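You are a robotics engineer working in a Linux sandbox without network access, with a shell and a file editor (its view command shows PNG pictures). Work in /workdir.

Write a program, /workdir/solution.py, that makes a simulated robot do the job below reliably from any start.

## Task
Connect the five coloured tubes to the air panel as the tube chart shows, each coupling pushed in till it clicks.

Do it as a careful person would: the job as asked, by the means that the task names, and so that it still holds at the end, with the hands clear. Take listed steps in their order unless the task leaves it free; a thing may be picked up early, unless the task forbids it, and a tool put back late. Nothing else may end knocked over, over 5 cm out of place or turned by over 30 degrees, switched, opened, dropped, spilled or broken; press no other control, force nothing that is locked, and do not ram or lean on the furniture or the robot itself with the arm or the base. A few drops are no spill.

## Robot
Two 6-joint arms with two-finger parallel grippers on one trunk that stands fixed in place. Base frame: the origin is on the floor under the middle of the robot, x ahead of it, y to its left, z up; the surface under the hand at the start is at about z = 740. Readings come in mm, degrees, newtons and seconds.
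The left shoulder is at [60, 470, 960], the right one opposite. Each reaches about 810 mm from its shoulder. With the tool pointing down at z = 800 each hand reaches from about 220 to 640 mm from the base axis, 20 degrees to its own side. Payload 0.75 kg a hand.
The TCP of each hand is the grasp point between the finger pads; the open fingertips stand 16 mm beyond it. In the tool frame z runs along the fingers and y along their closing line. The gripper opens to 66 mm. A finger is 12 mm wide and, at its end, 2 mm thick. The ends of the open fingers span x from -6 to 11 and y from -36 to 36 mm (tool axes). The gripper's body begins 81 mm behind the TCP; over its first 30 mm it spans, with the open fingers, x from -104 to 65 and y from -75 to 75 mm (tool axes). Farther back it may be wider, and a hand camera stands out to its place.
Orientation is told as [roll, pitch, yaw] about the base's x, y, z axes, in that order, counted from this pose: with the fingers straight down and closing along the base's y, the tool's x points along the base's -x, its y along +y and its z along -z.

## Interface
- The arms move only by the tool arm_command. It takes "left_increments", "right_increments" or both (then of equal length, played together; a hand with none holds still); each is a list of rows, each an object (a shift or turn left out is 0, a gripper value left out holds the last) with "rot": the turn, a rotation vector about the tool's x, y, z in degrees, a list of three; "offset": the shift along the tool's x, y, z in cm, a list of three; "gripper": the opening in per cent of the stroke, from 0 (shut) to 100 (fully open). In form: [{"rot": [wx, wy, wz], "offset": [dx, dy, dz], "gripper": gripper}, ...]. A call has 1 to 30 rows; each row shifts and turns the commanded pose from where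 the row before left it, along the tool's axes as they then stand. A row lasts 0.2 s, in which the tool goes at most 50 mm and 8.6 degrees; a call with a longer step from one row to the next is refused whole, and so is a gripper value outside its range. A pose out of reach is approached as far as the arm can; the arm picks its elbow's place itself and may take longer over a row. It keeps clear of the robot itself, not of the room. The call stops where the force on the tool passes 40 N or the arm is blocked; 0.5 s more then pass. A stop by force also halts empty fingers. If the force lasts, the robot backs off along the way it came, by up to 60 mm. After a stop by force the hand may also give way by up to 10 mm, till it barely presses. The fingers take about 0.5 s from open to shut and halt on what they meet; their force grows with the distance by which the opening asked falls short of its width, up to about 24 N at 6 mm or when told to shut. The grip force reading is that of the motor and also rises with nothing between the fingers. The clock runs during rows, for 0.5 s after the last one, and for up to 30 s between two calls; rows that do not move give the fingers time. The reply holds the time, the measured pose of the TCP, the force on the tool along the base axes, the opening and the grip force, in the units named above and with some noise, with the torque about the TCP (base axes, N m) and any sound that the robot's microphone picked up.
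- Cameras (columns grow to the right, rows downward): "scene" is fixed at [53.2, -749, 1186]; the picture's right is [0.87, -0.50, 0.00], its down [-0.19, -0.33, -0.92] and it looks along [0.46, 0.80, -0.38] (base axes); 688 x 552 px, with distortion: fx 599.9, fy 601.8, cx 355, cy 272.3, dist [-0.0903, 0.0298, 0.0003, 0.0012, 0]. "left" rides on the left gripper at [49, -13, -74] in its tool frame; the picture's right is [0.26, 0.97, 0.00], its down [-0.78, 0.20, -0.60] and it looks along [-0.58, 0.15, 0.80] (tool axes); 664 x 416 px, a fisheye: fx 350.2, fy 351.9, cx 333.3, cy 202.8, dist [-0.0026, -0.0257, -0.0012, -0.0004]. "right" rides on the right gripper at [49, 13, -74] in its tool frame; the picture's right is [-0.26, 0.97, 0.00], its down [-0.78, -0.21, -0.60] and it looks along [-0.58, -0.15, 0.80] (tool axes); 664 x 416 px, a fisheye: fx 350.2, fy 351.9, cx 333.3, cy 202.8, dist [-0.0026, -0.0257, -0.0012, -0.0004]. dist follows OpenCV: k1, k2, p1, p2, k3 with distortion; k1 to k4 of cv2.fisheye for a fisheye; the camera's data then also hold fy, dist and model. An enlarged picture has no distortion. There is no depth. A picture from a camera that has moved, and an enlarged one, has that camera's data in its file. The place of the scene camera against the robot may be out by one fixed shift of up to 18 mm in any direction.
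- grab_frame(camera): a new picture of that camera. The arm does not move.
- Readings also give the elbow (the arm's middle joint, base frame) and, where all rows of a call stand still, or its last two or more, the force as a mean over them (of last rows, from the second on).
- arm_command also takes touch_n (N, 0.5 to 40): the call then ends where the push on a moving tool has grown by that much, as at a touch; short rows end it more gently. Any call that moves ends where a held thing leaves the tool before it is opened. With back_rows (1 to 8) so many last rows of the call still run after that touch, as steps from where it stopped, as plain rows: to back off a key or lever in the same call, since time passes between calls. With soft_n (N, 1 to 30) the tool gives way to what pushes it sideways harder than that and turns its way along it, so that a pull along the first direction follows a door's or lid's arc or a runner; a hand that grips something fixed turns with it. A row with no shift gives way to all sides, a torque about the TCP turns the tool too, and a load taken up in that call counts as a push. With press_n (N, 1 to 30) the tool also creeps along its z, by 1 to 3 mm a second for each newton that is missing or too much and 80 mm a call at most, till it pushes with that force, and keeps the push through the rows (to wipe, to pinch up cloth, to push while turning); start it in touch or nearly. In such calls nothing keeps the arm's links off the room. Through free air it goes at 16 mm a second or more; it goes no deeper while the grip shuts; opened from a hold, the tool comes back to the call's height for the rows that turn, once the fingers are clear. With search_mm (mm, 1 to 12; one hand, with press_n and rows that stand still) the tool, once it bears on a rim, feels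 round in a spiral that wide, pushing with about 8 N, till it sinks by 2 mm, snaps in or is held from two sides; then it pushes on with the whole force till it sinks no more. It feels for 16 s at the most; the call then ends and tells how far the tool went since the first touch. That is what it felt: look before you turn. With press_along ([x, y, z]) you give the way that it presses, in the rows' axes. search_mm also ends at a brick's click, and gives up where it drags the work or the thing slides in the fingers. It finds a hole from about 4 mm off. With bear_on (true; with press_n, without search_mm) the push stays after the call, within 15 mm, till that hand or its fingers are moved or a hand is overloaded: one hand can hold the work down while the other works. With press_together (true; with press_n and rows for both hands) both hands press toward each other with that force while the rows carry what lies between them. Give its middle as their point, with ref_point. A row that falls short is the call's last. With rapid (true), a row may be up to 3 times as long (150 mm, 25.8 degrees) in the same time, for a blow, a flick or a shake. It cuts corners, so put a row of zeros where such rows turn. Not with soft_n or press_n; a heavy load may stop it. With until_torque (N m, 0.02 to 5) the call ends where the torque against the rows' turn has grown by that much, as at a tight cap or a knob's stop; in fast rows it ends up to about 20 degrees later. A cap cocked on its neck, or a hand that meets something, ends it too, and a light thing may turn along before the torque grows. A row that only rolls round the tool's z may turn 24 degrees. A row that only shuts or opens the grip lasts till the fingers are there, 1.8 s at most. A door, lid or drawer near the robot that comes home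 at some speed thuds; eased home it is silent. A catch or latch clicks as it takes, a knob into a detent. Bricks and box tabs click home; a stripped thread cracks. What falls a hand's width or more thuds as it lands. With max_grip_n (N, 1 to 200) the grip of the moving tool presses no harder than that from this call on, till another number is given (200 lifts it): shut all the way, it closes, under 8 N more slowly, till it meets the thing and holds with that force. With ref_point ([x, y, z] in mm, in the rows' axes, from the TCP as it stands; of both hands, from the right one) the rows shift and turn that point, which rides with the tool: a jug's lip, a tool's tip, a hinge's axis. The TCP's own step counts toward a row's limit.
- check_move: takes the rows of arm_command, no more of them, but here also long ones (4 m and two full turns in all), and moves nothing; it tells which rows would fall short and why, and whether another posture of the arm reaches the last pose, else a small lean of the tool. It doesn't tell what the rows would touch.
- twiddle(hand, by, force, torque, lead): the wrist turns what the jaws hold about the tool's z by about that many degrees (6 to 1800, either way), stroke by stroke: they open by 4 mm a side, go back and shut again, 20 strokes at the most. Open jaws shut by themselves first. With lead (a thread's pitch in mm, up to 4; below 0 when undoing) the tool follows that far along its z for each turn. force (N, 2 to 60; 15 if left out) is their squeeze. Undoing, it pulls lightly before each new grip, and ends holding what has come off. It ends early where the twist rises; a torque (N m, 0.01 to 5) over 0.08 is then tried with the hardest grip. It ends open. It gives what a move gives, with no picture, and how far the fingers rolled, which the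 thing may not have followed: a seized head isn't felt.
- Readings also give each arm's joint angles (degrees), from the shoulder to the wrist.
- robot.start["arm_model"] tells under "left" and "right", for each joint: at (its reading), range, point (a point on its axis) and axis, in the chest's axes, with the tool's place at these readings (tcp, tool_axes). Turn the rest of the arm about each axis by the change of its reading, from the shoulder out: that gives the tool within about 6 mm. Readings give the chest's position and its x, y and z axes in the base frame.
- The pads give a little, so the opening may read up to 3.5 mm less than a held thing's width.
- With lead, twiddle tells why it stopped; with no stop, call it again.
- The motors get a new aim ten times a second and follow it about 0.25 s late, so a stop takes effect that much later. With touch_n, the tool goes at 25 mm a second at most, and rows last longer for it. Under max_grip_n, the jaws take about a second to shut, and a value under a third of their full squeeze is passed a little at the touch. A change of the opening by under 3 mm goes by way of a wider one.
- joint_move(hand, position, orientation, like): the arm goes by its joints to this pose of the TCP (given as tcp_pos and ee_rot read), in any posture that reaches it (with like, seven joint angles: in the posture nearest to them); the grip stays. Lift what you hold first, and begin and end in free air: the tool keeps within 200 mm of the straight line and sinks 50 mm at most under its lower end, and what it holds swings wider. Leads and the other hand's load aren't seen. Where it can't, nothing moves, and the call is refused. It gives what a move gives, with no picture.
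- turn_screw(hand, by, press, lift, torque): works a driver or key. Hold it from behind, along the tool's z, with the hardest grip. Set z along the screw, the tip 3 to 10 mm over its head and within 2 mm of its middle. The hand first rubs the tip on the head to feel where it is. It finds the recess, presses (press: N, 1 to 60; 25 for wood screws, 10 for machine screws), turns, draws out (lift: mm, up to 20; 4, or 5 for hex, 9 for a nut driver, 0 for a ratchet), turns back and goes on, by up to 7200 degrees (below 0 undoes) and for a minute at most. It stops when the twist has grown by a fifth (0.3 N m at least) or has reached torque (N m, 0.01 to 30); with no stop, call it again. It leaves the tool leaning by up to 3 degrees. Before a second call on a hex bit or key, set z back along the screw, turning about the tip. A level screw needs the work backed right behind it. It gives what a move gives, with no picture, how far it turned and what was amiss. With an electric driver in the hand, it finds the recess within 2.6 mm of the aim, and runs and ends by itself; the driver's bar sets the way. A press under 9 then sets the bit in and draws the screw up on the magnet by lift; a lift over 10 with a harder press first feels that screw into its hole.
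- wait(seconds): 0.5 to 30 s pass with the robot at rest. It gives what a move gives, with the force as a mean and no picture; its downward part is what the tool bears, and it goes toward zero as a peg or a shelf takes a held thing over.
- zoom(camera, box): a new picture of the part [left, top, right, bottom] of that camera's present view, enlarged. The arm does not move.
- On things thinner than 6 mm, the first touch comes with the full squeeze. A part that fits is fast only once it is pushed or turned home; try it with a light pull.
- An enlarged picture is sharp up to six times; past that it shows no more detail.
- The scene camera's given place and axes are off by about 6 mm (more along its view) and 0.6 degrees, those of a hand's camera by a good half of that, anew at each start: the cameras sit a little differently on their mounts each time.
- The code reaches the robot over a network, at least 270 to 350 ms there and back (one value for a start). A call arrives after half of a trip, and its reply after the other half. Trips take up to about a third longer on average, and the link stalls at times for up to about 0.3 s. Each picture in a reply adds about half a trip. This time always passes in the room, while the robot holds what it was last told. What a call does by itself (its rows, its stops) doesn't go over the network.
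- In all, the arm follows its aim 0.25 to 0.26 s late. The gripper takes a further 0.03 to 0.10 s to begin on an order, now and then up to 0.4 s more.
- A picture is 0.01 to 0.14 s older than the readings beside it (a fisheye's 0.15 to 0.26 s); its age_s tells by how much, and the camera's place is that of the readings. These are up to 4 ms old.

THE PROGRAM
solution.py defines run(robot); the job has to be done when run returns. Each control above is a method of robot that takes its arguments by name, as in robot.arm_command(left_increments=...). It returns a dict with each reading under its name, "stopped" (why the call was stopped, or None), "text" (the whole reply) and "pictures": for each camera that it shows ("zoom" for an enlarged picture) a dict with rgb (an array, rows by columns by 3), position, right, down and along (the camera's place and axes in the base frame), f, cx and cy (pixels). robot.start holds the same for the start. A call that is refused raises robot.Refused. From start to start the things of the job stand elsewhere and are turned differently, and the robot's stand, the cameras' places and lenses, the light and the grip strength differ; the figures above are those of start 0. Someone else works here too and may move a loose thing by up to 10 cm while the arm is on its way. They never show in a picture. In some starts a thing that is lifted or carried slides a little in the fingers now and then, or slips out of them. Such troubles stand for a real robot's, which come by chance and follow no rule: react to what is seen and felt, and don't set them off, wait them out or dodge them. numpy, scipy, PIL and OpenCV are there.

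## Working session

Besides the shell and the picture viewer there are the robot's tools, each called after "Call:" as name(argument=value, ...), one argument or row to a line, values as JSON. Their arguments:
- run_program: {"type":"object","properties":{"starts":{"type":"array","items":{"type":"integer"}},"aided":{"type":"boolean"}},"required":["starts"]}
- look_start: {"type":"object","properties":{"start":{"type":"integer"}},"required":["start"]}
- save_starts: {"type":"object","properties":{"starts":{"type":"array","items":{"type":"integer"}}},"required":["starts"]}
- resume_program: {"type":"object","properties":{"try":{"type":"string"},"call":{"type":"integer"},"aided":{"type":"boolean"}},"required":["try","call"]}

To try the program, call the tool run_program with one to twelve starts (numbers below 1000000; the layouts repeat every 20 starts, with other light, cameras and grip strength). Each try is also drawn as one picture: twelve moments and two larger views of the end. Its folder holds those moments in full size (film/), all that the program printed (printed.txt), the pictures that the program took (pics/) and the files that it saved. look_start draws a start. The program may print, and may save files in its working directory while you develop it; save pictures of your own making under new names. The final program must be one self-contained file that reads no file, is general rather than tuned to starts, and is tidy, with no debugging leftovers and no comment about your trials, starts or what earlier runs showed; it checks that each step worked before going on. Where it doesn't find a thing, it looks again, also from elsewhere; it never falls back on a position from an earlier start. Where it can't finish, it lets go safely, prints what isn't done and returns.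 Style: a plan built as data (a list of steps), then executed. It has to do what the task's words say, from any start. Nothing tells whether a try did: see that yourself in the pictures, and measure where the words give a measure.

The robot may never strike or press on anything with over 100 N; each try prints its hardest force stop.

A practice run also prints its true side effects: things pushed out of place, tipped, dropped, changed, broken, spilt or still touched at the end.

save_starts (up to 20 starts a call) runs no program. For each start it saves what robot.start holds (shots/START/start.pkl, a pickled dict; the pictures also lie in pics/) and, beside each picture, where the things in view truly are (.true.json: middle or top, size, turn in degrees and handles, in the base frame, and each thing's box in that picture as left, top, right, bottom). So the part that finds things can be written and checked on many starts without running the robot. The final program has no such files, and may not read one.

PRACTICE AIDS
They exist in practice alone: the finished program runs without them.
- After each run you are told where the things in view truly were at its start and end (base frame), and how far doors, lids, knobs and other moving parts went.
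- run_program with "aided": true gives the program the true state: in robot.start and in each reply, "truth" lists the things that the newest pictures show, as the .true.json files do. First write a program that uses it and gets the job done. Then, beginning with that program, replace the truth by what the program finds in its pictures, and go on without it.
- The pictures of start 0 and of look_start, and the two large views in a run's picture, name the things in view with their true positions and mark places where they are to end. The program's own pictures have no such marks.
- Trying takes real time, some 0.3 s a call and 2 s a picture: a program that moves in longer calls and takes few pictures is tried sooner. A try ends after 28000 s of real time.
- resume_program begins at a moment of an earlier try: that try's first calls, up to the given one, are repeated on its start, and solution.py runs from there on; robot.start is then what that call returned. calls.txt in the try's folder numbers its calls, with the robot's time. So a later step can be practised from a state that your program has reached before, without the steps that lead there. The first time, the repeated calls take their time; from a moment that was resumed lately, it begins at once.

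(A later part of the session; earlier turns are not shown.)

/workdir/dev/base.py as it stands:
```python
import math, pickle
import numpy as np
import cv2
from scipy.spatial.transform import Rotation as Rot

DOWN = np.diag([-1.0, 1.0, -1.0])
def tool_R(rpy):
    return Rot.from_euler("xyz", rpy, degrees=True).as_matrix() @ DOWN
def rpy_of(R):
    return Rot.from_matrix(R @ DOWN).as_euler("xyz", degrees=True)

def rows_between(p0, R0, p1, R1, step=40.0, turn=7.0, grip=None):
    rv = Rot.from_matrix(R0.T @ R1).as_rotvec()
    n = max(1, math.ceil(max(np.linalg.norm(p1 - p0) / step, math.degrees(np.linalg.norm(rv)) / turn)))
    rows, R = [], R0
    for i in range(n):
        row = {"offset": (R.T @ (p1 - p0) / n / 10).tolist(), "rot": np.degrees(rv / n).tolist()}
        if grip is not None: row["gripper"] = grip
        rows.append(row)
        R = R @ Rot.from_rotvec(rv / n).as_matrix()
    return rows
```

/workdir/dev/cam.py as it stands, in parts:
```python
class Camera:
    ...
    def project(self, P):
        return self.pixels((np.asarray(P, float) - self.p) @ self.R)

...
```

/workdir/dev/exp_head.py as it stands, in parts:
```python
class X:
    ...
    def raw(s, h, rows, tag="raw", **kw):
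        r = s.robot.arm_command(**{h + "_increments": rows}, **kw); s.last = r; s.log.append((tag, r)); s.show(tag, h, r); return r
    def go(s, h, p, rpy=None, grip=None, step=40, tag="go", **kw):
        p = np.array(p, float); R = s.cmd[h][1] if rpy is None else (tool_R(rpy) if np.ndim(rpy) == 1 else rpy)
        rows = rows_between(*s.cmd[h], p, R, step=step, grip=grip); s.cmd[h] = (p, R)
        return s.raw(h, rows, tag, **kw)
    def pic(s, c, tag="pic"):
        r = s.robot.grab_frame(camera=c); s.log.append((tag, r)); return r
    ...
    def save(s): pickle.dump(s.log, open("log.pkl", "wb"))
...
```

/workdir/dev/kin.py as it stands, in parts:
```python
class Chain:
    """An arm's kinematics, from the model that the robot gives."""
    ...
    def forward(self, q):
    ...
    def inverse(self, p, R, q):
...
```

```bash
cd /workdir; cat >> dev/exp_head.py <<'EOF'
    def dither(s, h, amp, half=2, n=14, tag="dither", scale=1.0, quiet=False):
        C = Chain(s.robot.start, h); q = C.inverse(*s.cmd[h], np.radians(s.last[h + "_joint angles"])[C.used])
        rows = []; prev = s.cmd[h]
        for i in range(n + 1):
            a = scale * (1 - i / n) * (-1) ** i
            pose = C.forward(q + a * np.radians(amp))[:2] if i < n else s.cmd[h]
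            rows += rows_between(*prev, *pose) + [{}] * (half - 1); prev = pose
        r = s.robot.arm_command(**{h + "_increments": rows}); s.last = r; s.log.append((tag, r))
        qr = C.inverse(np.array(r[h + "_tcp_pos"]), tool_R(r[h + "_ee_rot"]), q)
        if not quiet: print(tag, half, n, scale, "err", np.round(np.array(r[h + "_tcp_pos"]) - s.cmd[h][0], 1), "cmd-read", np.round(np.degrees(q - qr), 2), r["stopped"])
EOF
cat dev/base.py dev/kin.py dev/exp_head.py > solution.py; cat >> solution.py <<'EOF'

def run(robot):
    x = X(robot)
    rng = np.random.default_rng(0)
    amp = np.array([0.45, 0.7, -1.0, 1.4, 0.9, 0.9])
    h = "left"
    print(robot.check_move(left_increments=[{"offset": [-40, -10, 25]}])["text"])
    for half, n, sc in ((2, 14, 1), (2, 14, 1.5), (1, 28, 1.5), (1, 28, 2.5), (2, 8, 1.2), (1, 14, 2), (3, 9, 1.2)):
        for k in range(2):
            p = np.array([470, 130, 830]) + rng.uniform(-25, 25, 3)
            r = x.robot.arm_command(left_increments=rows_between(*x.cmd[h], p, tool_R([0, -25, 0]))); x.cmd[h] = (p, tool_R([0, -25, 0])); x.last = r
            print("   before", np.round(np.array(r["left_tcp_pos"]) - p, 1), end=" ")
            x.dither(h, amp, half, n, scale=sc)
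    x.save()
EOF
```

```text
(no output)
```

Call:
run_program(
  starts=[0,7],
)

```text
start 0: the program crashed; ended at 51 s after 15 calls; force stops 0; side effects: none; picture: runs/004_start0/film.png
truly, at the start (base frame, mm): blue tube middle [387.0, 95.0, 744.0]; blue coupling middle [491.0, 128.0, 748.0], turned -94.0 degrees; blue coupling middle [485.0, 48.0, 748.0], turned -94.0 degrees; yellow tube middle [300.0, -130.0, 745.0]; yellow coupling middle [383.0, -56.0, 748.0], turned -70.0 degrees; yellow coupling middle [409.0, -136.0, 749.0], turned -72.0 degrees; green tube middle [402.0, 328.0, 744.0]; green coupling middle [509.0, 308.0, 748.0], turned -122.0 degrees; green coupling middle [466.0, 240.0, 748.0], turned -122.0 degrees; red tube middle [333.0, -274.0, 744.0]; red coupling middle [440.0, -295.0, 748.0], turned -123.0 degrees; red coupling middle [397.0, -362.0, 748.0], turned -123.0 degrees; black tube middle [394.0, -121.0, 744.0]; black coupling middle [497.0, -86.0, 748.0], turned -93.0 degrees; black coupling middle [494.0, -166.0, 748.0], turned -93.0 degrees
truly, at the end (base frame, mm): blue tube middle [387.0, 95.0, 744.0]; blue coupling middle [491.0, 128.0, 748.0], turned -94.0 degrees; blue coupling middle [485.0, 48.0, 748.0], turned -94.0 degrees; yellow tube middle [300.0, -130.0, 745.0]; yellow coupling middle [383.0, -56.0, 748.0], turned -70.0 degrees; yellow coupling middle [409.0, -136.0, 749.0], turned -72.0 degrees; green tube middle [402.0, 328.0, 744.0]; green coupling middle [509.0, 308.0, 748.0], turned -122.0 degrees; green coupling middle [466.0, 240.0, 748.0], turned -122.0 degrees; red tube middle [333.0, -274.0, 744.0]; red coupling middle [440.0, -295.0, 748.0], turned -123.0 degrees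; red coupling middle [397.0, -362.0, 748.0], turned -123.0 degrees; black tube middle [394.0, -121.0, 744.0]; black coupling middle [497.0, -86.0, 748.0], turned -93.0 degrees; black coupling middle [494.0, -166.0, 748.0], turned -93.0 degrees; tube chart middle [806.0, -18.0, 903.0], turned -96.0 degrees
left hand would fall short: row 1 (row 1: the arm is stretched; short by 314.0 mm and 0.0 degrees; no clear posture reaches the last pose from here)
   before [-1.6 -0.9  3.7] dither 2 14 1 err [-1.7 -0.1 -2.2] cmd-read [-0.05 -0.25  0.17 -0.65 -0.37  0.23] None
   before [ 2.5 -1.9 -7.2] dither 2 14 1 err [-0.9 -0.7 -3.5] cmd-read [-0.02 -0.47  0.19 -0.48 -0.05  0.07] None
   before [-2.8  1.7  1.1] dither 2 14 1.5 err [-1.7 -0.7 -2.9] cmd-read [-0.05 -0.26 -0.01 -0.56  0.04  0.19] None
   before [-3.9  1.6  1.7] dither 2 14 1.5 err [-2.9 -0.4 -4.2] cmd-read [-0.12 -0.43  0.11 -0.75 -0.31  0.38] None
   before [-2.6  0.4 -3.6] dither 1 28 1.5 err [-1.3 -1.  -2.1] cmd-read [-0.01 -0.22  0.12 -0.65 -0.02  0.31] None
   before [-1.9 -1.4 -7.7] dither 1 28 1.5 err [-2.3 -0.6 -6. ] cmd-read [-0.1  -0.67  0.05 -0.52  0.07  0.21] None
   before [-2.3  2.3  1.4] Traceback (most recent call last):
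  File "<frozen runpy>", line 203, in _run_module_as_main
  File "<frozen runpy>", line 88, in _run_code
  File "solution.py", line 106, in run
    x.dither(h, amp, half, n, scale=sc)
    ~~~~~~~~^^^^^^^^^^^^^^^^^^^^^^^^^^^
  File "solution.py", line 91, in dither
    r = s.robot.arm_command(**{h + "_increments": rows}); s.last = r; s.log.append((tag, r))
           ~~~~~~~~~~~~^^
Refused: the rows must be a list of 1 to 30 entries

start 7: the program crashed; ended at 50 s after 15 calls; force stops 0; side effects: none; picture: runs/004_start7/film.png
truly, at the start (base frame, mm): blue tube middle [376.0, 72.0, 744.0]; blue coupling middle [475.0, 117.0, 748.0], turned -87.0 degrees; blue coupling middle [480.0, 38.0, 748.0], turned -87.0 degrees; yellow tube middle [372.0, -263.0, 744.0]; yellow coupling middle [470.0, -216.0, 748.0], turned -86.0 degrees; yellow coupling middle [476.0, -296.0, 748.0], turned -86.0 degrees; green tube middle [402.0, 225.0, 744.0]; green coupling middle [507.0, 252.0, 748.0], turned -98.0 degrees; green coupling middle [497.0, 173.0, 748.0], turned -98.0 degrees; red tube middle [262.0, -283.0, 744.0]; red coupling middle [366.0, -248.0, 748.0], turned -93.0 degrees; red coupling middle [361.0, -332.0, 748.0], turned -95.0 degrees; black tube middle [388.0, -93.0, 744.0]; black coupling middle [480.0, -35.0, 748.0], turned -80.0 degrees; black coupling middle [495.0, -114.0, 748.0], turned -80.0 degrees
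truly, at the end (base frame, mm): blue tube middle [376.0, 72.0, 744.0]; blue coupling middle [475.0, 117.0, 748.0], turned -87.0 degrees; blue coupling middle [480.0, 38.0, 748.0], turned -87.0 degrees; yellow tube middle [372.0, -263.0, 744.0]; yellow coupling middle [470.0, -216.0, 748.0], turned -86.0 degrees; yellow coupling middle [476.0, -296.0, 748.0], turned -86.0 degrees; green tube middle [402.0, 225.0, 744.0]; green coupling middle [507.0, 252.0, 748.0], turned -98.0 degrees; green coupling middle [497.0, 173.0, 748.0], turned -98.0 degrees; red tube middle [262.0, -283.0, 744.0]; red coupling middle [366.0, -248.0, 748.0], turned -93.0 degrees; red coupling middle [361.0, -332.0, 748.0], turned -95.0 degrees; black tube middle [388.0, -93.0, 744.0]; black coupling middle [480.0, -35.0, 748.0], turned -80.0 degrees; black coupling middle [495.0, -114.0, 748.0], turned -80.0 degrees; tube chart middle [794.0, -99.0, 903.0], turned -89.0 degrees
left hand would fall short: row 1 (row 1: the arm is stretched; short by 384.0 mm and 0.0 degrees; no clear posture reaches the last pose from here)
   before [ 0.5 -0.9  5.5] dither 2 14 1 err [-1.6 -1.  -1.5] cmd-read [-0.   -0.14  0.11 -0.93 -0.05  0.68] None
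   before [ 1.8  0.2 -7.9] dither 2 14 1 err [-1.3  1.3 -4.5] cmd-read [ 0.15 -0.43 -0.01 -0.73 -0.12  0.64] None
   before [-2.9  0.9  1.5] dither 2 14 1.5 err [-0.8  0.5 -3.4] cmd-read [ 0.08 -0.34  0.03 -0.46 -0.01  0.33] None
   before [-1.6  1.2  2.7] dither 2 14 1.5 err [-1.5 -0.7 -4.7] cmd-read [-0.02 -0.45 -0.11 -0.4   0.48  0.14] None
   before [-1.4  0.  -1.9] dither 1 28 1.5 err [-0.3 -0.7 -1.9] cmd-read [ 0.06 -0.21  0.08 -0.46  0.18  0.15] None
   before [-0.5 -1.9 -9.5] dither 1 28 1.5 err [-2.   0.9 -6.7] cmd-read [ 0.04 -0.64 -0.16 -0.41  0.23 -0.16] None
   before [-2.3  2.   4.2] Traceback (most recent call last):
  File "<frozen runpy>", line 203, in _run_module_as_main
  File "<frozen runpy>", line 88, in _run_code
  File "solution.py", line 106, in run
    x.dither(h, amp, half, n, scale=sc)
    ~~~~~~~~^^^^^^^^^^^^^^^^^^^^^^^^^^^
  File "solution.py", line 91, in dither
    r = s.robot.arm_command(**{h + "_increments": rows}); s.last = r; s.log.append((tag, r))
           ~~~~~~~~~~~~^^
Refused: the rows must be a list of 1 to 30 entries
```

```bash
cd /workdir; cat dev/base.py dev/kin.py dev/exp_head.py > solution.py; cat >> solution.py <<'EOF'

def run(robot):
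    x = X(robot)
    h = "left"
    C = Chain(robot.start, h)
    x.go(h, [480, 100, 850], [0, -25, 0])
    q = C.inverse(*x.cmd[h], np.radians(x.last[h + "_joint angles"])[C.used])
    sg = np.array([0.5, 1, -1, 1.5, 1, 1])
    seq = [1.5] + list(np.arange(1.25, -1.6, -0.25)) + list(np.arange(-1.25, 1.6, 0.25)) + [0, -2, 0, 2, 0]
    out = []
    for a in seq:
        pose = C.forward(q + np.radians(a * sg))[:2]
        r = robot.arm_command(left_increments=rows_between(*x.cmd[h], *pose)); x.cmd[h] = pose
        qr = C.inverse(np.array(r[h + "_tcp_pos"]), tool_R(r[h + "_ee_rot"]), q)
        out.append((a, np.degrees(qr - q) / sg))
    pickle.dump(out, open("log.pkl", "wb"))
EOF
```

```text
(no output)
```

Call:
run_program(
  starts=[3],
  aided=true,
)

```text
start 3: the program ran to its end; ended at 34 s after 31 calls; force stops 0; side effects: none; picture: runs/005_start3/film.png
truly, at the start (base frame, mm): blue tube middle [389.0, 127.0, 744.0]; blue coupling middle [497.0, 142.0, 748.0], turned -104.0 degrees; blue coupling middle [478.0, 64.0, 748.0], turned -104.0 degrees; yellow tube middle [377.0, -232.0, 744.0]; yellow coupling middle [473.0, -181.0, 748.0], turned -83.0 degrees; yellow coupling middle [482.0, -260.0, 748.0], turned -83.0 degrees; green tube middle [347.0, 246.0, 744.0]; green coupling middle [445.0, 292.0, 748.0], turned -87.0 degrees; green coupling middle [450.0, 212.0, 748.0], turned -87.0 degrees; red tube middle [402.0, -443.0, 744.0]; red coupling middle [481.0, -368.0, 748.0], turned -68.0 degrees; red coupling middle [511.0, -442.0, 748.0], turned -68.0 degrees; black tube middle [340.0, -30.0, 744.0]; black coupling middle [447.0, -16.0, 748.0], turned -104.0 degrees; black coupling middle [428.0, -93.0, 748.0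], turned -104.0 degrees
truly, at the end (base frame, mm): blue tube middle [389.0, 127.0, 744.0]; blue coupling middle [497.0, 142.0, 748.0], turned -104.0 degrees; blue coupling middle [478.0, 64.0, 748.0], turned -104.0 degrees; yellow tube middle [377.0, -232.0, 744.0]; yellow coupling middle [473.0, -181.0, 748.0], turned -83.0 degrees; yellow coupling middle [482.0, -260.0, 748.0], turned -83.0 degrees; green tube middle [347.0, 246.0, 744.0]; green coupling middle [445.0, 292.0, 748.0], turned -87.0 degrees; green coupling middle [450.0, 212.0, 748.0], turned -87.0 degrees; red tube middle [402.0, -443.0, 744.0]; red coupling middle [481.0, -368.0, 748.0], turned -68.0 degrees; red coupling middle [511.0, -442.0, 748.0], turned -68.0 degrees; black tube middle [340.0, -30.0, 744.0]; black coupling middle [447.0, -16.0, 748.0], turned -104.0 degrees; black coupling middle [428.0, -93.0, 748.0], turned -104.0 degrees; tube chart middle [807.0, -45.0, 903.0], turned -96.0 degrees
go         t=1.7 cmd=[480. 100. 850.] [  0. -25.   0.] pos=[480.7, 97.6, 857.3] [-0.9, -24.7, 0.6] F=[0.6, -0.8, 1.4] w=66.1 g=0.0 stop=None []
```

```bash
cd /workdir; python3 -c "
import pickle,glob,numpy as np
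np.set_printoptions(precision=2,suppress=True,linewidth=200)
for a,q in pickle.load(open(sorted(glob.glob('runs/*'))[-1]+'/log.pkl','rb')): print(f'{a:5.2f}',q)
"
```

```text
 1.50 [1.25 0.98 0.99 1.6  1.19 1.15]
 1.25 [1.23 0.99 1.09 1.68 1.36 1.13]
 1.00 [1.25 1.02 1.18 1.38 1.46 0.94]
 0.75 [1.12 1.02 1.08 1.02 0.86 0.7 ]
 0.50 [0.78 0.97 0.55 0.67 0.3  0.57]
 0.25 [0.58 0.98 0.56 0.47 0.32 0.12]
 0.00 [ 0.16  0.96  0.58  0.45  0.41 -0.15]
-0.25 [ 0.08  0.95  0.33  0.29 -0.02 -0.42]
-0.50 [-0.25  0.92  0.27  0.11 -0.12 -0.84]
-0.75 [-0.46  0.75  0.1  -0.37 -0.18 -1.  ]
-1.00 [-0.86  0.24 -0.63 -0.58 -0.9  -1.26]
-1.25 [-1.21  0.05 -0.84 -0.79 -1.33 -1.56]
-1.50 [-1.19 -0.02 -0.86 -0.99 -1.29 -1.54]
-1.25 [-1.16 -0.04 -0.91 -1.14 -1.24 -1.27]
-1.00 [-1.17 -0.06 -0.83 -1.   -0.95 -0.82]
-0.75 [-1.2  -0.13 -0.99 -0.66 -1.12 -0.88]
-0.50 [-1.12 -0.14 -0.95 -0.24 -0.65 -1.01]
-0.25 [-0.7  -0.12 -0.77  0.13 -0.55 -0.6 ]
 0.00 [-0.38 -0.1  -0.46  0.13 -0.15 -0.37]
 0.25 [-0.06 -0.09 -0.18  0.31  0.06  0.24]
 0.50 [0.15 0.07 0.1  0.62 0.41 0.28]
 0.75 [0.51 0.34 0.43 0.86 0.8  0.65]
 1.00 [0.82 0.59 0.55 1.1  0.95 0.88]
 1.25 [0.87 0.77 0.79 1.33 1.17 0.94]
 1.50 [1.33 1.26 1.4  1.48 1.63 1.35]
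 0.00 [0.53 1.22 0.83 0.21 0.69 0.24]
-2.00 [-2.17 -0.68 -1.28 -1.32 -1.59 -2.51]
 0.00 [-0.08 -0.42 -0.37  0.09  0.1  -0.32]
 2.00 [1.82 1.37 1.27 2.   1.63 1.91]
 0.00 [ 0.01  1.39  0.7   0.59  0.51 -0.18]
```

```bash
cd /workdir; cat dev/base.py dev/kin.py dev/exp_head.py > solution.py; cat >> solution.py <<'EOF'

def run(robot):
    x = X(robot)
    h = "left"
    C = Chain(robot.start, h)
    R = tool_R([0, -25, 0])
    def mv(p, step):
        p = np.array(p, float)
        r = robot.arm_command(left_increments=rows_between(*x.cmd[h], p, R, step=step)); x.cmd[h] = (p, R)
        return np.array(r[h + "_tcp_pos"]) - p
    mv([440, 130, 850], 40)
    np.set_printoptions(precision=1, suppress=True, linewidth=250)
    for d, step in ((3, 3), (6, 6), (6, 1), (12, 12), (12, 2), (12, 2), (24, 4), (24, 24)):
        mv([440, 130, 850], 40); mv([470, 130, 850], 10)
        E = np.array([mv([470 + d * (i + 1), 130, 850], step) for i in range(min(10, 72 // d))])
        print("d", d, "step", step, "\n  x", E[:, 0], "\n  y", E[:, 1], "\n  z", E[:, 2])
    for k in range(5):
        mv([490, 130, 850], 20); print("repeat", mv([520, 130, 850], 5))
EOF
```

```text
(no output)
```

Call:
run_program(
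  starts=[3],
  aided=true,
)

```text
start 3: the program ran to its end; ended at 123 s after 81 calls; force stops 0; side effects: none; picture: runs/006_start3/film.png
truly, at the start (base frame, mm): blue tube middle [389.0, 127.0, 744.0]; blue coupling middle [497.0, 142.0, 748.0], turned -104.0 degrees; blue coupling middle [478.0, 64.0, 748.0], turned -104.0 degrees; yellow tube middle [377.0, -232.0, 744.0]; yellow coupling middle [473.0, -181.0, 748.0], turned -83.0 degrees; yellow coupling middle [482.0, -260.0, 748.0], turned -83.0 degrees; green tube middle [347.0, 246.0, 744.0]; green coupling middle [445.0, 292.0, 748.0], turned -87.0 degrees; green coupling middle [450.0, 212.0, 748.0], turned -87.0 degrees; red tube middle [402.0, -443.0, 744.0]; red coupling middle [481.0, -368.0, 748.0], turned -68.0 degrees; red coupling middle [511.0, -442.0, 748.0], turned -68.0 degrees; black tube middle [340.0, -30.0, 744.0]; black coupling middle [447.0, -16.0, 748.0], turned -104.0 degrees; black coupling middle [428.0, -93.0, 748.0], turned -104.0 degrees
truly, at the end (base frame, mm): blue tube middle [389.0, 127.0, 744.0]; blue coupling middle [497.0, 142.0, 748.0], turned -104.0 degrees; blue coupling middle [478.0, 64.0, 748.0], turned -104.0 degrees; yellow tube middle [377.0, -232.0, 744.0]; yellow coupling middle [473.0, -181.0, 748.0], turned -83.0 degrees; yellow coupling middle [482.0, -260.0, 748.0], turned -83.0 degrees; green tube middle [347.0, 246.0, 744.0]; green coupling middle [445.0, 292.0, 748.0], turned -87.0 degrees; green coupling middle [450.0, 212.0, 748.0], turned -87.0 degrees; red tube middle [402.0, -443.0, 744.0]; red coupling middle [481.0, -368.0, 748.0], turned -68.0 degrees; red coupling middle [511.0, -442.0, 748.0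], turned -68.0 degrees; black tube middle [340.0, -30.0, 744.0]; black coupling middle [447.0, -16.0, 748.0], turned -104.0 degrees; black coupling middle [428.0, -93.0, 748.0], turned -104.0 degrees; tube chart middle [807.0, -45.0, 903.0], turned -96.0 degrees
d 3 step 3 
  x [-2.6 -3.  -2.5 -3.  -2.4 -3.2 -3.1 -2.8 -2.8 -2.6] 
  y [-0.7 -1.  -0.5 -0.5 -0.5 -1.  -1.2 -1.3 -1.  -1.1] 
  z [2.1 1.7 2.1 1.8 2.  1.  1.5 2.  1.5 1.6]
d 6 step 6 
  x [-2.7 -2.5 -2.8 -2.4 -2.3 -2.6 -2.8 -3.3 -3.5 -2.8] 
  y [-0.4 -0.6 -0.4 -0.7  0.  -0.4 -0.9 -0.6 -0.1 -0.7] 
  z [1.3 1.9 1.4 1.2 1.5 1.7 1.9 1.4 1.2 1.5]
d 6 step 1 
  x [-3.5 -3.7 -3.8 -3.4 -3.9 -3.3 -4.2 -4.5 -4.2 -4.6] 
  y [-0.9 -0.6 -0.7 -1.  -0.7 -1.2 -1.3 -1.8 -1.1 -1.1] 
  z [2.  2.1 1.8 1.7 2.3 2.  2.7 2.4 2.7 2.6]
d 12 step 12 
  x [-3.8 -4.1 -4.1 -4.1 -3.7 -4. ] 
  y [ 0.1 -0.6  0.4 -0.7  0.3 -0.9] 
  z [3.3 2.6 2.8 2.1 2.9 2.5]
d 12 step 2 
  x [-4.4 -4.1 -4.7 -5.  -4.8 -4.8] 
  y [-0.7 -0.7 -0.6 -1.3 -1.4 -1.1] 
  z [3.5 3.4 3.7 3.8 4.5 4.7]
d 12 step 2 
  x [-5.2 -5.1 -5.9 -5.9 -5.9 -5.8] 
  y [-0.6 -1.2 -1.  -0.4 -1.  -1. ] 
  z [4.9 5.5 5.8 5.1 6.1 6.4]
d 24 step 4 
  x [-6.4 -5.8 -6.8] 
  y [-0.8 -1.2 -0.7] 
  z [6.  5.6 5.6]
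d 24 step 24 
  x [-5.6 -5.3 -6.3] 
  y [1.4 0.6 0.8] 
  z [5.9 5.  5.4]
repeat [-6.3 -1.3  5.8]
repeat [-6.3 -0.9  6.2]
repeat [-6.3 -0.9  6.1]
repeat [-6.7 -1.   5.3]
repeat [-6.6 -0.9  5.5]
```

```bash
cd /workdir; cat > dev/panel.py <<'EOF'
TABLE_Z = 740.0
PITCH, PORT_H, PANEL_H, RING_R, RING_IN = 55.0, 39.0, 66.5, 10.5, 5.4
MODULES = [2, 1, 2, 2, 2, 1]
BORDERS = 5 * PITCH - PITCH * np.r_[0, np.cumsum(MODULES)]
RING, LINE, STRIP = 0, 1, 2
X, Y, Z = np.eye(3)
DIM = dict(lo=18.3, hi=62.5, s0=25.3, s1=47.3, top=4.6, gap=2.3, H=66.5, R=10.5, r=5.4)

def port_place(i):
    return np.array([0.0, (4.5 - i) * PITCH, PORT_H])

def panel_marks(D=DIM):
    marks = []
    for i in range(10):
        for radius, sign, count in ((D['R'], 1, 28), (D['r'], -1, 12)):
            for a in np.linspace(0, 2 * np.pi, count, endpoint=False):
                out = Y * np.cos(a) + Z * np.sin(a)
                marks.append((port_place(i) + radius * out, sign * out, -X, RING))
    for left, right in zip(BORDERS[:-1] - D['gap'], BORDERS[1:] + D['gap']):
        for b in np.arange(left - 4, right + 3, -5.0):
            marks += [([0, b, h], Z, -X, LINE) for h in (D['lo'], D['hi'])]
            marks += [([D['top'], b, D['H']], X, Z, LINE), ([D['s0'], b, D['H']], -X, Z, STRIP), ([D['s1'], b, D['H']], X, Z, STRIP)]
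        for b, out in ((left, Y), (right, -Y)):
            marks += [([0, b, h], out, -X, LINE) for h in np.arange(22, 60, 4.0)]
            marks += [([a, b + 0.4 * out[1], D['H']], out, Z, STRIP) for a in np.arange(28, 46, 3.0)]
    return [np.array(column) for column in zip(*marks)]

def sample(image, uv):
    flat = np.asarray(uv, np.float32).reshape(-1, 2)
    n = len(flat)
    grid = np.pad(flat, ((0, -n % 1024), (0, 0))).reshape(-1, 1024, 2)
    out = cv2.remap(image, grid, None, cv2.INTER_LINEAR, borderMode=cv2.BORDER_CONSTANT, borderValue=(np.nan,) * 4)
    return out.reshape((-1,) + image.shape[2:])[:n].reshape(uv.shape[:-1] + image.shape[2:])

def unit(v):
    return v / (np.linalg.norm(v, axis=-1, keepdims=True) + 1e-12)

def turn(rotvec):
    return cv2.Rodrigues(np.asarray(rotvec, float))[0]

def peak(response):
    r = np.nan_to_num(response, nan=-9.0)
    k = 1 + r[:, 1:-1].argmax(1)
    rows = np.arange(len(r))
    a, b, c = r[rows, k - 1], r[rows, k], r[rows, k + 1]
    true = (b >= a) & (b >= c) & (a > -9) & (c > -9)
    return k + np.clip(0.5 * (c - a) / np.maximum(2 * b - a - c, 1e-6), -0.5, 0.5) - (r.shape[1] - 1) / 2, np.where(true, b, 0)

def panel_channels(cam):
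    rgb = cv2.GaussianBlur(cam.rgb.astype(np.float32), (0, 0), 0.6 if cam.model else 1.5)
    grey = np.log(rgb.mean(2) + 10)
    yellow = (np.minimum(rgb[..., 0], rgb[..., 1]) - rgb[..., 2]) / (rgb.sum(2) + 60)
    return np.dstack([grey, yellow])

def track_panel(cam, origin, axes, pivot, shift=6.0, tilt=3.0, wide=14.0, marks=None, debug=None):
    points, normals, faces, kinds = marks or panel_marks()
    P, N, F = origin + points @ axes.T, normals @ axes.T, faces @ axes.T
    image = panel_channels(cam)
    h, w = image.shape[:2]
    uv = cam.project(P)
    sight = unit(cam.p - P)
    keep = (np.abs(uv - [w / 2, h / 2]) < [w / 2 + 20, h / 2 + 20]).all(1) & ((sight * F).sum(1) > 0.17) & (sight @ cam.R[:, 2] < -0.4)
    P, N, F, kinds = P[keep], N[keep], F[keep], kinds[keep]
    if len(P) < 20:
        return None
    R0, p0 = cam.R.copy(), cam.p.copy()

    def place(x):
        T = turn(x[3:])
        cam.R, cam.p = T @ R0, pivot + T @ (p0 - pivot) + x[:3]

    def frames():
        uv = cam.project(P)
        t = unit(cam.project(P + 0.5 * np.cross(N, F)) - uv)
        n = t[:, ::-1] * [1, -1]
        scale = ((cam.project(P + 0.5 * N) - uv) * n).sum(1) * 2
        return uv, t, n * np.sign(scale)[:, None], np.abs(scale)

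    def strength(inner, middle, outer):
        ring = (inner[..., 1] - outer[..., 1]) / 0.07
        line = (np.minimum(inner[..., 0], outer[..., 0]) - middle[..., 0]) / 0.15
        strip = (outer[..., 0] - inner[..., 0]) / 0.4
        k = kinds.reshape((-1,) + (1,) * (ring.ndim - 1))
        return np.where(k == RING, ring, np.where(k == LINE, line, strip))

    x = np.zeros(6)
    if wide:
        uv, t, n, scale = frames()
        size = cam.f[0] / np.linalg.norm(P - cam.p, axis=1)
        g = np.arange(-wide, wide + 0.1, 1.25)
        grid = np.stack(np.meshgrid(g, g), -1).reshape(-1, 2)
        at = uv[:, None] + grid * size[:, None, None]
        side = (n * np.maximum(1.5 * scale, 1.5)[:, None])[:, None]
        inner, outer = sample(image, at - side), sample(image, at + side)
        score = np.clip(np.nan_to_num(strength(inner, outer, outer)), -0.5, 1)
        score = (score * np.where(kinds == RING, 1, np.where(kinds == STRIP, 0.5, 0))[:, None]).sum(0)
        best = grid[score.argmax()]
        seen = np.clip(np.nan_to_num(strength(inner, outer, outer))[:, score.argmax()], 0, 1) > 0.5
    prior = 1 / np.r_[[shift] * 3, [np.radians(tilt)] * 3]
    steps = np.r_[[0.05] * 3, [3e-4] * 3]

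    def solve(x, use, target, n, noise):
        for _ in range(4):
            place(x)
            r = ((cam.project(P[use]) - target) * n).sum(1) / noise
            J = []
            for d in np.diag(steps):
                place(x + d)
                J.append((((cam.project(P[use]) - target) * n).sum(1) / noise - r) / d.max())
            J = np.array(J).T
            weight = 1 / (1 + (r / 1.5) ** 2) ** 2 if _ else 1 / (1 + (r / 4) ** 2)
            H = J.T @ (J * weight[:, None]) + np.diag(prior ** 2)
            x = x - np.linalg.solve(H, J.T @ (weight * r) + prior ** 2 * x)
        place(x)
        return x, H, ((cam.project(P[use]) - target) * n).sum(1)

    if wide and seen.sum() > 10:
        x = solve(x, seen, (uv + best * size[:, None])[seen], n[seen], 8 * size[seen])[0]
    for reach in (4.0, 3.0, 2.0, 1.5, 1.0, 1.0):
        uv, t, n, scale = frames()
        size = cam.f[0] / np.linalg.norm(P - cam.p, axis=1)
        step = np.maximum(0.3 * scale, 0.5)
        m = 16
        offsets = np.arange(-m - 4, m + 5)
        at = uv[:, None] + (n * step[:, None])[:, None] * offsets[:, None]
        along = (t * np.maximum(0.6 * size, 0.8)[:, None])[:, None]
        profile = (sample(image, at - along) + sample(image, at) + sample(image, at + along)) / 3
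        near = strength(profile[:, 2:-6], profile[:, 4:-4], profile[:, 6:-2])
        far = strength(profile[:, :-8], profile[:, 4:-4], profile[:, 8:])
        response = np.where((kinds == LINE)[:, None], far, near + 0.3 * far)
        limit = np.maximum(reach * size * np.where(kinds == LINE, 0.6, 1), 1.6)
        response[np.abs(offsets[4:-4]) * step[:, None] > (limit + step)[:, None]] = np.nan
        where, value = peak(response)
        use = value > 0.5
        if use.sum() < 15:
            place(np.zeros(6))
            return None
        target = (uv + n * (where * step)[:, None])[use]
        noise = np.maximum(0.25 * reach * size[use], 0.5)
        x, H, r = solve(x, use, target, n[use], noise)
    good = np.abs(r) < 1.5 * noise
    if debug is not None:
        debug.update(target=target, good=good, use=use, keep=keep, r=r / size[use], n=n[use], kinds=kinds[use])
    return dict(x=x, info=H, good=int(good.sum()), rings=int((good & (kinds[use] == RING)).sum()), total=len(P), rms=float(np.sqrt(np.mean((r / size[use])[good] ** 2))))
EOF
cat dev/base.py dev/kin.py dev/exp_head.py > solution.py; python3 - <<'EOF' >> solution.py
import pickle,numpy as np
c=pickle.load(open('/workdir/dev/coarse.pkl','rb')); T={}
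for s in range(20):
    S=pickle.load(open(f'/workdir/shots/{s}/start.pkl','rb')); T[round(S['left_tcp_pos'][1],1)]=[float(v) for v in c[s][0][1]]
print("PANELS =",T)
EOF
cat >> solution.py <<'EOF'

def run(robot):
    x = X(robot)
    rng = np.random.default_rng(1)
    px, py = PANELS[min(PANELS, key=lambda k: abs(k - robot.start["left_tcp_pos"][1]))]
    for h, sg in (("left", 1), ("right", -1)):
        o = "right" if h == "left" else "left"
        x.go(o, [300, -sg * 400, 1000], [0, 0, 0])
        C = Chain(robot.start, h); n = 0
        x.go(h, [400, sg * 150, 900], [0, -20, 0])
        while n < 16:
            p = np.array([px - rng.uniform(50, 150), py + sg * rng.uniform(-60, 250), rng.uniform(795, 880)])
            rpy = [-sg * rng.uniform(-5, 25), rng.uniform(-35, -5), rng.uniform(-25, 25)]
            q = C.inverse(p, tool_R(rpy), np.radians(x.last[h + "_joint angles"])[C.used])
            if q is None or np.linalg.norm(p - 200 * tool_R(rpy)[:, 2] - C.points[1]) > 590: continue
            x.go(h, p, rpy); x.raw(h, [{}]); x.pic(h); n += 1
    x.save()
EOF
```

```text
(no output)
```

Call:
run_program(
  starts=[0,2,15],
  aided=true,
)

```text
start 0: the program ran to its end; ended at 122 s after 100 calls; force stops 0; side effects: none; picture: runs/007_start0/film.png
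truly, at the start (base frame, mm): blue tube middle [387.0, 95.0, 744.0]; blue coupling middle [491.0, 128.0, 748.0], turned -94.0 degrees; blue coupling middle [485.0, 48.0, 748.0], turned -94.0 degrees; yellow tube middle [300.0, -130.0, 745.0]; yellow coupling middle [383.0, -56.0, 748.0], turned -70.0 degrees; yellow coupling middle [409.0, -136.0, 749.0], turned -72.0 degrees; green tube middle [402.0, 328.0, 744.0]; green coupling middle [509.0, 308.0, 748.0], turned -122.0 degrees; green coupling middle [466.0, 240.0, 748.0], turned -122.0 degrees; red tube middle [333.0, -274.0, 744.0]; red coupling middle [440.0, -295.0, 748.0], turned -123.0 degrees; red coupling middle [397.0, -362.0, 748.0], turned -123.0 degrees; black tube middle [394.0, -121.0, 744.0]; black coupling middle [497.0, -86.0, 748.0], turned -93.0 degrees; black coupling middle [494.0, -166.0, 748.0], turned -93.0 degrees
truly, at the end (base frame, mm): blue tube middle [387.0, 95.0, 744.0]; blue coupling middle [491.0, 128.0, 748.0], turned -94.0 degrees; blue coupling middle [485.0, 48.0, 748.0], turned -94.0 degrees; yellow tube middle [300.0, -130.0, 745.0]; yellow coupling middle [383.0, -56.0, 748.0], turned -70.0 degrees; yellow coupling middle [409.0, -136.0, 749.0], turned -72.0 degrees; green tube middle [402.0, 328.0, 744.0]; green coupling middle [509.0, 308.0, 748.0], turned -122.0 degrees; green coupling middle [466.0, 240.0, 748.0], turned -122.0 degrees; red tube middle [333.0, -274.0, 744.0]; red coupling middle [440.0, -295.0, 748.0], turned -123.0 degrees; red coupling middle [397.0, -362.0, 748.0], turned -123.0 degrees; black tube middle [394.0, -121.0, 744.0]; black coupling middle [497.0, -86.0, 748.0], turned -93.0 degrees; black coupling middle [494.0, -166.0, 748.0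], turned -93.0 degrees; tube chart middle [806.0, -18.0, 903.0], turned -96.0 degrees
.8 cmd=[ 415.9 -225.   846.2] [  3.6 -11.5 -12.4] pos=[415.8, -223.0, 841.8] [3.1, -11.0, -12.3] F=[3.6, 3.0, -1.3] w=65.9 g=0.1 stop=None []
raw        t=95.9 cmd=[ 415.9 -225.   846.2] [  3.6 -11.5 -12.4] pos=[414.7, -223.9, 840.9] [3.1, -10.9, -12.3] F=[4.3, 3.0, -1.4] w=65.9 g=0.0 stop=None []
go         t=98.4 cmd=[ 494.5 -296.5  840.9] [ 18.2 -19.1   5.6] pos=[492.0, -296.7, 842.3] [18.5, -19.0, 5.3] F=[-3.5, -0.5, 0.4] w=65.9 g=0.1 stop=None []
raw        t=99.4 cmd=[ 494.5 -296.5  840.9] [ 18.2 -19.1   5.6] pos=[492.2, -296.2, 842.4] [18.6, -19.1, 5.4] F=[-2.0, -0.6, 1.3] w=65.9 g=0.0 stop=None []
go         t=102.2 cmd=[498.6 -55.9 852.3] [ 12.1 -30.2  22.6] pos=[495.6, -57.1, 853.2] [11.8, -30.0, 23.0] F=[-2.7, -2.7, 0.3] w=65.9 g=0.0 stop=None []
raw        t=103.3 cmd=[498.6 -55.9 852.3] [ 12.1 -30.2  22.6] pos=[496.4, -56.8, 853.2] [11.6, -30.0, 23.1] F=[-3.1, -4.0, 0.3] w=65.9 g=0.0 stop=None []
go         t=106.0 cmd=[ 486.6 -156.2  807.2] [ 16.5 -26.7 -18.3] pos=[486.4, -154.6, 798.4] [15.6, -26.3, -17.7] F=[3.8, 2.5, -3.0] w=65.9 g=0.1 stop=None []
raw        t=107.3 cmd=[ 486.6 -156.2  807.2] [ 16.5 -26.7 -18.3] pos=[486.3, -155.7, 798.3] [15.4, -26.4, -17.5] F=[2.3, 2.0, -2.7] w=65.9 g=0.0 stop=None []
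go         t=109.9 cmd=[497.4 -52.2 811.3] [ 11.1 -21.5  22.9] pos=[496.8, -55.1, 811.7] [10.7, -21.2, 22.8] F=[-2.8, -3.6, 1.7] w=65.9 g=0.1 stop=None []
raw        t=111.0 cmd=[497.4 -52.2 811.3] [ 11.1 -21.5  22.9] pos=[496.8, -54.4, 811.8] [10.9, -21.2, 22.7] F=[-4.0, -3.7, 1.5] w=65.9 g=0.1 stop=None []
go         t=113.7 cmd=[ 406.6 -244.9  852.1] [ 20.4  -6.8 -23.9] pos=[409.1, -242.9, 848.7] [20.1, -6.5, -23.5] F=[3.4, 1.2, -1.1] w=65.9 g=0.1 stop=None []
raw        t=114.8 cmd=[ 406.6 -244.9  852.1] [ 20.4  -6.8 -23.9] pos=[407.9, -243.8, 848.4] [20.1, -6.4, -23.9] F=[3.2, 0.9, -0.7] w=65.9 g=0.1 stop=None []
go         t=117.1 cmd=[ 490.2 -109.7  803. ] [ 13.  -27.2 -11.8] pos=[488.8, -110.8, 804.1] [12.9, -26.8, -11.7] F=[-2.9, -2.9, 1.4] w=65.9 g=0.1 stop=None []
raw        t=118.2 cmd=[ 490.2 -109.7  803. ] [ 13.  -27.2 -11.8] pos=[490.1, -110.4, 804.1] [12.8, -27.0, -11.6] F=[-3.3, -3.4, 1.9] w=65.9 g=0.1 stop=None []
go         t=120.2 cmd=[473.2 -28.3 858. ] [ 14.5 -16.8 -23.3] pos=[472.9, -29.1, 858.6] [14.0, -17.1, -22.8] F=[-3.3, -4.2, 0.9] w=65.9 g=0.0 stop=None []
raw        t=121.3 cmd=[473.2 -28.3 858. ] [ 14.5 -16.8 -23.3] pos=[472.9, -28.8, 858.6] [14.0, -16.9, -23.0] F=[-3.4, -5.4, -0.7] w=65.9 g=0.0 stop=None []

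start 2: the program ran to its end; ended at 127 s after 100 calls; force stops 0; side effects: none; picture: runs/007_start2/film.png
truly, at the start (base frame, mm): blue tube middle [297.0, 53.0, 744.0]; blue coupling middle [398.0, 94.0, 748.0], turned -89.0 degrees; blue coupling middle [399.0, 14.0, 748.0], turned -89.0 degrees; yellow tube middle [353.0, -203.0, 744.0]; yellow coupling middle [458.0, -173.0, 748.0], turned -95.0 degrees; yellow coupling middle [450.0, -252.0, 748.0], turned -95.0 degrees; green tube middle [361.0, 200.0, 744.0]; green coupling middle [459.0, 247.0, 748.0], turned -86.0 degrees; green coupling middle [464.0, 167.0, 748.0], turned -86.0 degrees; red tube middle [382.0, -346.0, 744.0]; red coupling middle [491.0, -339.0, 748.0], turned -108.0 degrees; red coupling middle [467.0, -415.0, 748.0], turned -107.0 degrees; black tube middle [396.0, 40.0, 747.0]; black coupling middle [503.0, 68.0, 748.0], turned -99.0 degrees; black coupling middle [490.0, -11.0, 748.0], turned -99.0 degrees
truly, at the end (base frame, mm): blue tube middle [297.0, 53.0, 744.0]; blue coupling middle [398.0, 94.0, 748.0], turned -89.0 degrees; blue coupling middle [399.0, 14.0, 748.0], turned -89.0 degrees; yellow tube middle [353.0, -203.0, 744.0]; yellow coupling middle [458.0, -173.0, 748.0], turned -95.0 degrees; yellow coupling middle [450.0, -252.0, 748.0], turned -95.0 degrees; green tube middle [361.0, 200.0, 744.0]; green coupling middle [459.0, 247.0, 748.0], turned -86.0 degrees; green coupling middle [464.0, 167.0, 748.0], turned -86.0 degrees; red tube middle [382.0, -346.0, 744.0]; red coupling middle [491.0, -339.0, 748.0], turned -108.0 degrees; red coupling middle [467.0, -415.0, 748.0], turned -107.0 degrees; black tube middle [396.0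, 40.0, 747.0]; black coupling middle [503.0, 68.0, 748.0], turned -99.0 degrees; black coupling middle [490.0, -11.0, 748.0], turned -99.0 degrees; tube chart middle [771.0, -78.0, 903.0], turned -92.0 degrees
=99.1 cmd=[ 415.9 -215.   846.2] [  3.6 -11.5 -12.4] pos=[414.6, -213.5, 839.1] [3.3, -10.7, -12.3] F=[3.5, 2.7, -1.6] w=66.0 g=0.0 stop=None []
raw        t=100.2 cmd=[ 415.9 -215.   846.2] [  3.6 -11.5 -12.4] pos=[414.4, -214.7, 838.9] [3.3, -10.8, -12.4] F=[3.2, 3.2, -1.6] w=66.0 g=0.1 stop=None []
go         t=102.5 cmd=[ 494.5 -286.5  840.9] [ 18.2 -19.1   5.6] pos=[492.0, -286.6, 840.2] [18.7, -18.7, 5.3] F=[-2.9, -0.8, 0.3] w=66.0 g=0.1 stop=None []
raw        t=103.7 cmd=[ 494.5 -286.5  840.9] [ 18.2 -19.1   5.6] pos=[492.7, -285.5, 840.7] [19.0, -18.9, 5.2] F=[-1.9, -0.8, 1.9] w=66.0 g=0.0 stop=None []
go         t=106.7 cmd=[498.6 -45.9 852.3] [ 12.1 -30.2  22.6] pos=[494.1, -44.9, 851.9] [12.2, -29.8, 22.7] F=[-4.9, -3.4, -0.2] w=66.0 g=0.1 stop=None []
raw        t=107.9 cmd=[498.6 -45.9 852.3] [ 12.1 -30.2  22.6] pos=[494.6, -45.0, 852.1] [12.2, -29.8, 22.8] F=[-3.4, -3.4, 0.4] w=66.0 g=0.0 stop=None []
go         t=110.6 cmd=[ 486.6 -146.2  807.2] [ 16.5 -26.7 -18.3] pos=[484.2, -144.3, 797.4] [15.9, -25.8, -17.9] F=[4.4, 3.3, -2.3] w=66.0 g=0.1 stop=None []
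raw        t=111.7 cmd=[ 486.6 -146.2  807.2] [ 16.5 -26.7 -18.3] pos=[484.3, -144.8, 797.5] [15.9, -25.9, -17.8] F=[3.1, 3.2, -2.7] w=66.0 g=0.0 stop=None []
go         t=114.4 cmd=[497.4 -42.2 811.3] [ 11.1 -21.5  22.9] pos=[495.8, -42.9, 811.8] [11.2, -21.2, 22.6] F=[-4.5, -3.3, 1.2] w=66.0 g=0.0 stop=None []
raw        t=115.5 cmd=[497.4 -42.2 811.3] [ 11.1 -21.5  22.9] pos=[495.9, -42.4, 811.9] [11.3, -21.1, 22.7] F=[-4.5, -4.0, 1.2] w=66.0 g=0.0 stop=None []
go         t=118.6 cmd=[ 406.6 -234.9  852.1] [ 20.4  -6.8 -23.9] pos=[404.6, -231.1, 847.0] [20.0, -6.2, -23.7] F=[2.6, 1.8, -1.2] w=66.0 g=0.0 stop=None []
raw        t=119.7 cmd=[ 406.6 -234.9  852.1] [ 20.4  -6.8 -23.9] pos=[404.3, -231.1, 847.1] [20.0, -6.1, -23.8] F=[2.7, 0.3, -1.7] w=66.0 g=0.0 stop=None []
go         t=122.3 cmd=[490.2 -99.7 803. ] [ 13.  -27.2 -11.8] pos=[486.1, -99.6, 803.0] [13.2, -26.4, -12.0] F=[-3.3, -3.3, 0.9] w=66.0 g=0.1 stop=None []
raw        t=123.4 cmd=[490.2 -99.7 803. ] [ 13.  -27.2 -11.8] pos=[486.9, -99.4, 803.4] [13.1, -26.5, -11.9] F=[-3.0, -2.7, -0.4] w=66.0 g=0.0 stop=None []
go         t=125.6 cmd=[473.2 -18.3 858. ] [ 14.5 -16.8 -23.3] pos=[470.5, -18.8, 857.0] [14.4, -16.8, -22.8] F=[-3.3, -4.3, 1.1] w=66.0 g=0.0 stop=None []
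raw        t=126.7 cmd=[473.2 -18.3 858. ] [ 14.5 -16.8 -23.3] pos=[470.3, -18.2, 857.0] [14.3, -16.5, -23.0] F=[-4.9, -5.5, -0.7] w=66.0 g=0.2 stop=None []

start 15: the program ran to its end; ended at 120 s after 100 calls; force stops 0; side effects: none; picture: runs/007_start15/film.png
truly, at the start (base frame, mm): blue tube middle [321.0, 74.0, 744.0]; blue coupling middle [380.0, 166.0, 748.0], turned -55.0 degrees; blue coupling middle [428.0, 99.0, 748.0], turned -55.0 degrees; yellow tube middle [337.0, -211.0, 744.0]; yellow coupling middle [399.0, -122.0, 748.0], turned -56.0 degrees; yellow coupling middle [444.0, -188.0, 748.0], turned -56.0 degrees; green tube middle [278.0, 315.0, 744.0]; green coupling middle [384.0, 340.0, 748.0], turned -98.0 degrees; green coupling middle [372.0, 261.0, 748.0], turned -98.0 degrees; red tube middle [316.0, -327.0, 744.0]; red coupling middle [412.0, -275.0, 748.0], turned -83.0 degrees; red coupling middle [421.0, -354.0, 748.0], turned -83.0 degrees; black tube middle [305.0, -76.0, 749.0]; black coupling middle [400.0, -58.0, 750.0], turned 118.0 degrees; black coupling middle [399.0, -83.0, 749.0], turned 69.0 degrees; tube chart middle [748.0, 44.0, 903.0], turned -81.0 degrees
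truly, at the end (base frame, mm): blue tube middle [321.0, 74.0, 744.0]; blue coupling middle [380.0, 166.0, 748.0], turned -55.0 degrees; blue coupling middle [428.0, 99.0, 748.0], turned -55.0 degrees; yellow tube middle [337.0, -211.0, 744.0]; yellow coupling middle [399.0, -122.0, 748.0], turned -56.0 degrees; yellow coupling middle [444.0, -188.0, 748.0], turned -56.0 degrees; green tube middle [278.0, 315.0, 744.0]; green coupling middle [384.0, 340.0, 748.0], turned -98.0 degrees; green coupling middle [372.0, 261.0, 748.0], turned -98.0 degrees; red tube middle [316.0, -327.0, 744.0]; red coupling middle [412.0, -275.0, 748.0], turned -83.0 degrees; red coupling middle [421.0, -354.0, 748.0], turned -83.0 degrees; black tube middle [305.0, -76.0, 749.0]; black coupling middle [400.0, -58.0, 750.0], turned 118.0 degrees; black coupling middle [399.0, -83.0, 749.0], turned 69.0 degrees; tube chart middle [748.0, 44.0, 903.0], turned -81.0 degrees
p=None []
go         t=94.8 cmd=[ 399.4 -178.4  820.1] [ 18.1 -19.2 -17.5] pos=[400.0, -180.4, 814.6] [17.0, -19.3, -17.1] F=[3.4, 2.7, -2.1] w=65.9 g=0.0 stop=None []
raw        t=95.9 cmd=[ 399.4 -178.4  820.1] [ 18.1 -19.2 -17.5] pos=[399.2, -180.2, 814.8] [17.2, -19.0, -17.4] F=[2.8, 3.4, -2.7] w=65.9 g=0.0 stop=None []
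go         t=98.5 cmd=[353.5 -59.5 820.1] [ 20.4 -31.3  11.7] pos=[353.6, -63.9, 821.9] [20.3, -31.2, 11.0] F=[-0.8, -1.6, 1.9] w=65.9 g=0.0 stop=None []
raw        t=99.5 cmd=[353.5 -59.5 820.1] [ 20.4 -31.3  11.7] pos=[354.1, -63.5, 822.0] [20.1, -31.6, 11.5] F=[-0.9, -1.5, 1.9] w=65.9 g=0.2 stop=None []
go         t=101.7 cmd=[431.2 -56.7 814.7] [ 20.2 -23.3  23.7] pos=[430.7, -60.1, 817.1] [20.3, -23.6, 23.5] F=[-2.1, -3.3, 1.7] w=65.9 g=0.0 stop=None []
raw        t=102.7 cmd=[431.2 -56.7 814.7] [ 20.2 -23.3  23.7] pos=[430.7, -59.4, 817.3] [20.4, -23.6, 23.4] F=[-3.6, -2.9, 1.3] w=65.9 g=0.1 stop=None []
go         t=104.7 cmd=[ 387.5 -150.   839.3] [  4.3 -23.1  22. ] pos=[389.4, -149.7, 834.2] [4.5, -22.9, 21.7] F=[3.0, 2.8, -1.5] w=65.9 g=0.0 stop=None []
raw        t=105.8 cmd=[ 387.5 -150.   839.3] [  4.3 -23.1  22. ] pos=[389.0, -150.9, 834.1] [4.2, -22.8, 22.1] F=[1.7, 2.8, -2.2] w=65.9 g=0.0 stop=None []
go         t=108.2 cmd=[ 429.9 -241.3  859.5] [  5.8 -15.8  -6. ] pos=[426.6, -244.6, 850.7] [5.2, -14.9, -5.3] F=[1.6, 0.3, -2.8] w=65.9 g=0.0 stop=None []
raw        t=109.3 cmd=[ 429.9 -241.3  859.5] [  5.8 -15.8  -6. ] pos=[426.7, -244.2, 851.8] [5.2, -14.8, -5.6] F=[-0.3, -0.2, -2.4] w=65.9 g=0.2 stop=None []
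go         t=111.7 cmd=[411.9 -91.2 796.4] [  9.8  -5.9 -10.7] pos=[411.2, -94.0, 798.2] [9.8, -6.1, -10.5] F=[-2.7, -2.7, 0.5] w=65.9 g=0.1 stop=None []
raw        t=112.8 cmd=[411.9 -91.2 796.4] [  9.8  -5.9 -10.7] pos=[411.9, -93.3, 798.4] [9.9, -6.1, -10.6] F=[-2.4, -4.1, 1.2] w=65.9 g=0.0 stop=None []
go         t=115.2 cmd=[375.2 -72.3 812.8] [ 22.2 -34.5  -9.8] pos=[376.5, -74.1, 804.2] [21.3, -33.9, -9.9] F=[2.5, 1.8, -2.3] w=65.9 g=0.0 stop=None []
raw        t=116.3 cmd=[375.2 -72.3 812.8] [ 22.2 -34.5  -9.8] pos=[376.8, -74.2, 804.7] [21.1, -34.3, -9.4] F=[2.8, 3.4, -2.4] w=65.9 g=0.0 stop=None []
go         t=118.6 cmd=[350.1 -16.3 867.2] [ 13.2 -10.8   6.5] pos=[348.1, -17.5, 868.6] [13.0, -11.5, 6.6] F=[-2.7, -4.3, -1.1] w=65.9 g=0.0 stop=None []
raw        t=119.7 cmd=[350.1 -16.3 867.2] [ 13.2 -10.8   6.5] pos=[349.0, -17.4, 868.6] [12.9, -11.2, 6.7] F=[-3.0, -3.9, -0.6] w=65.9 g=0.1 stop=None []
```

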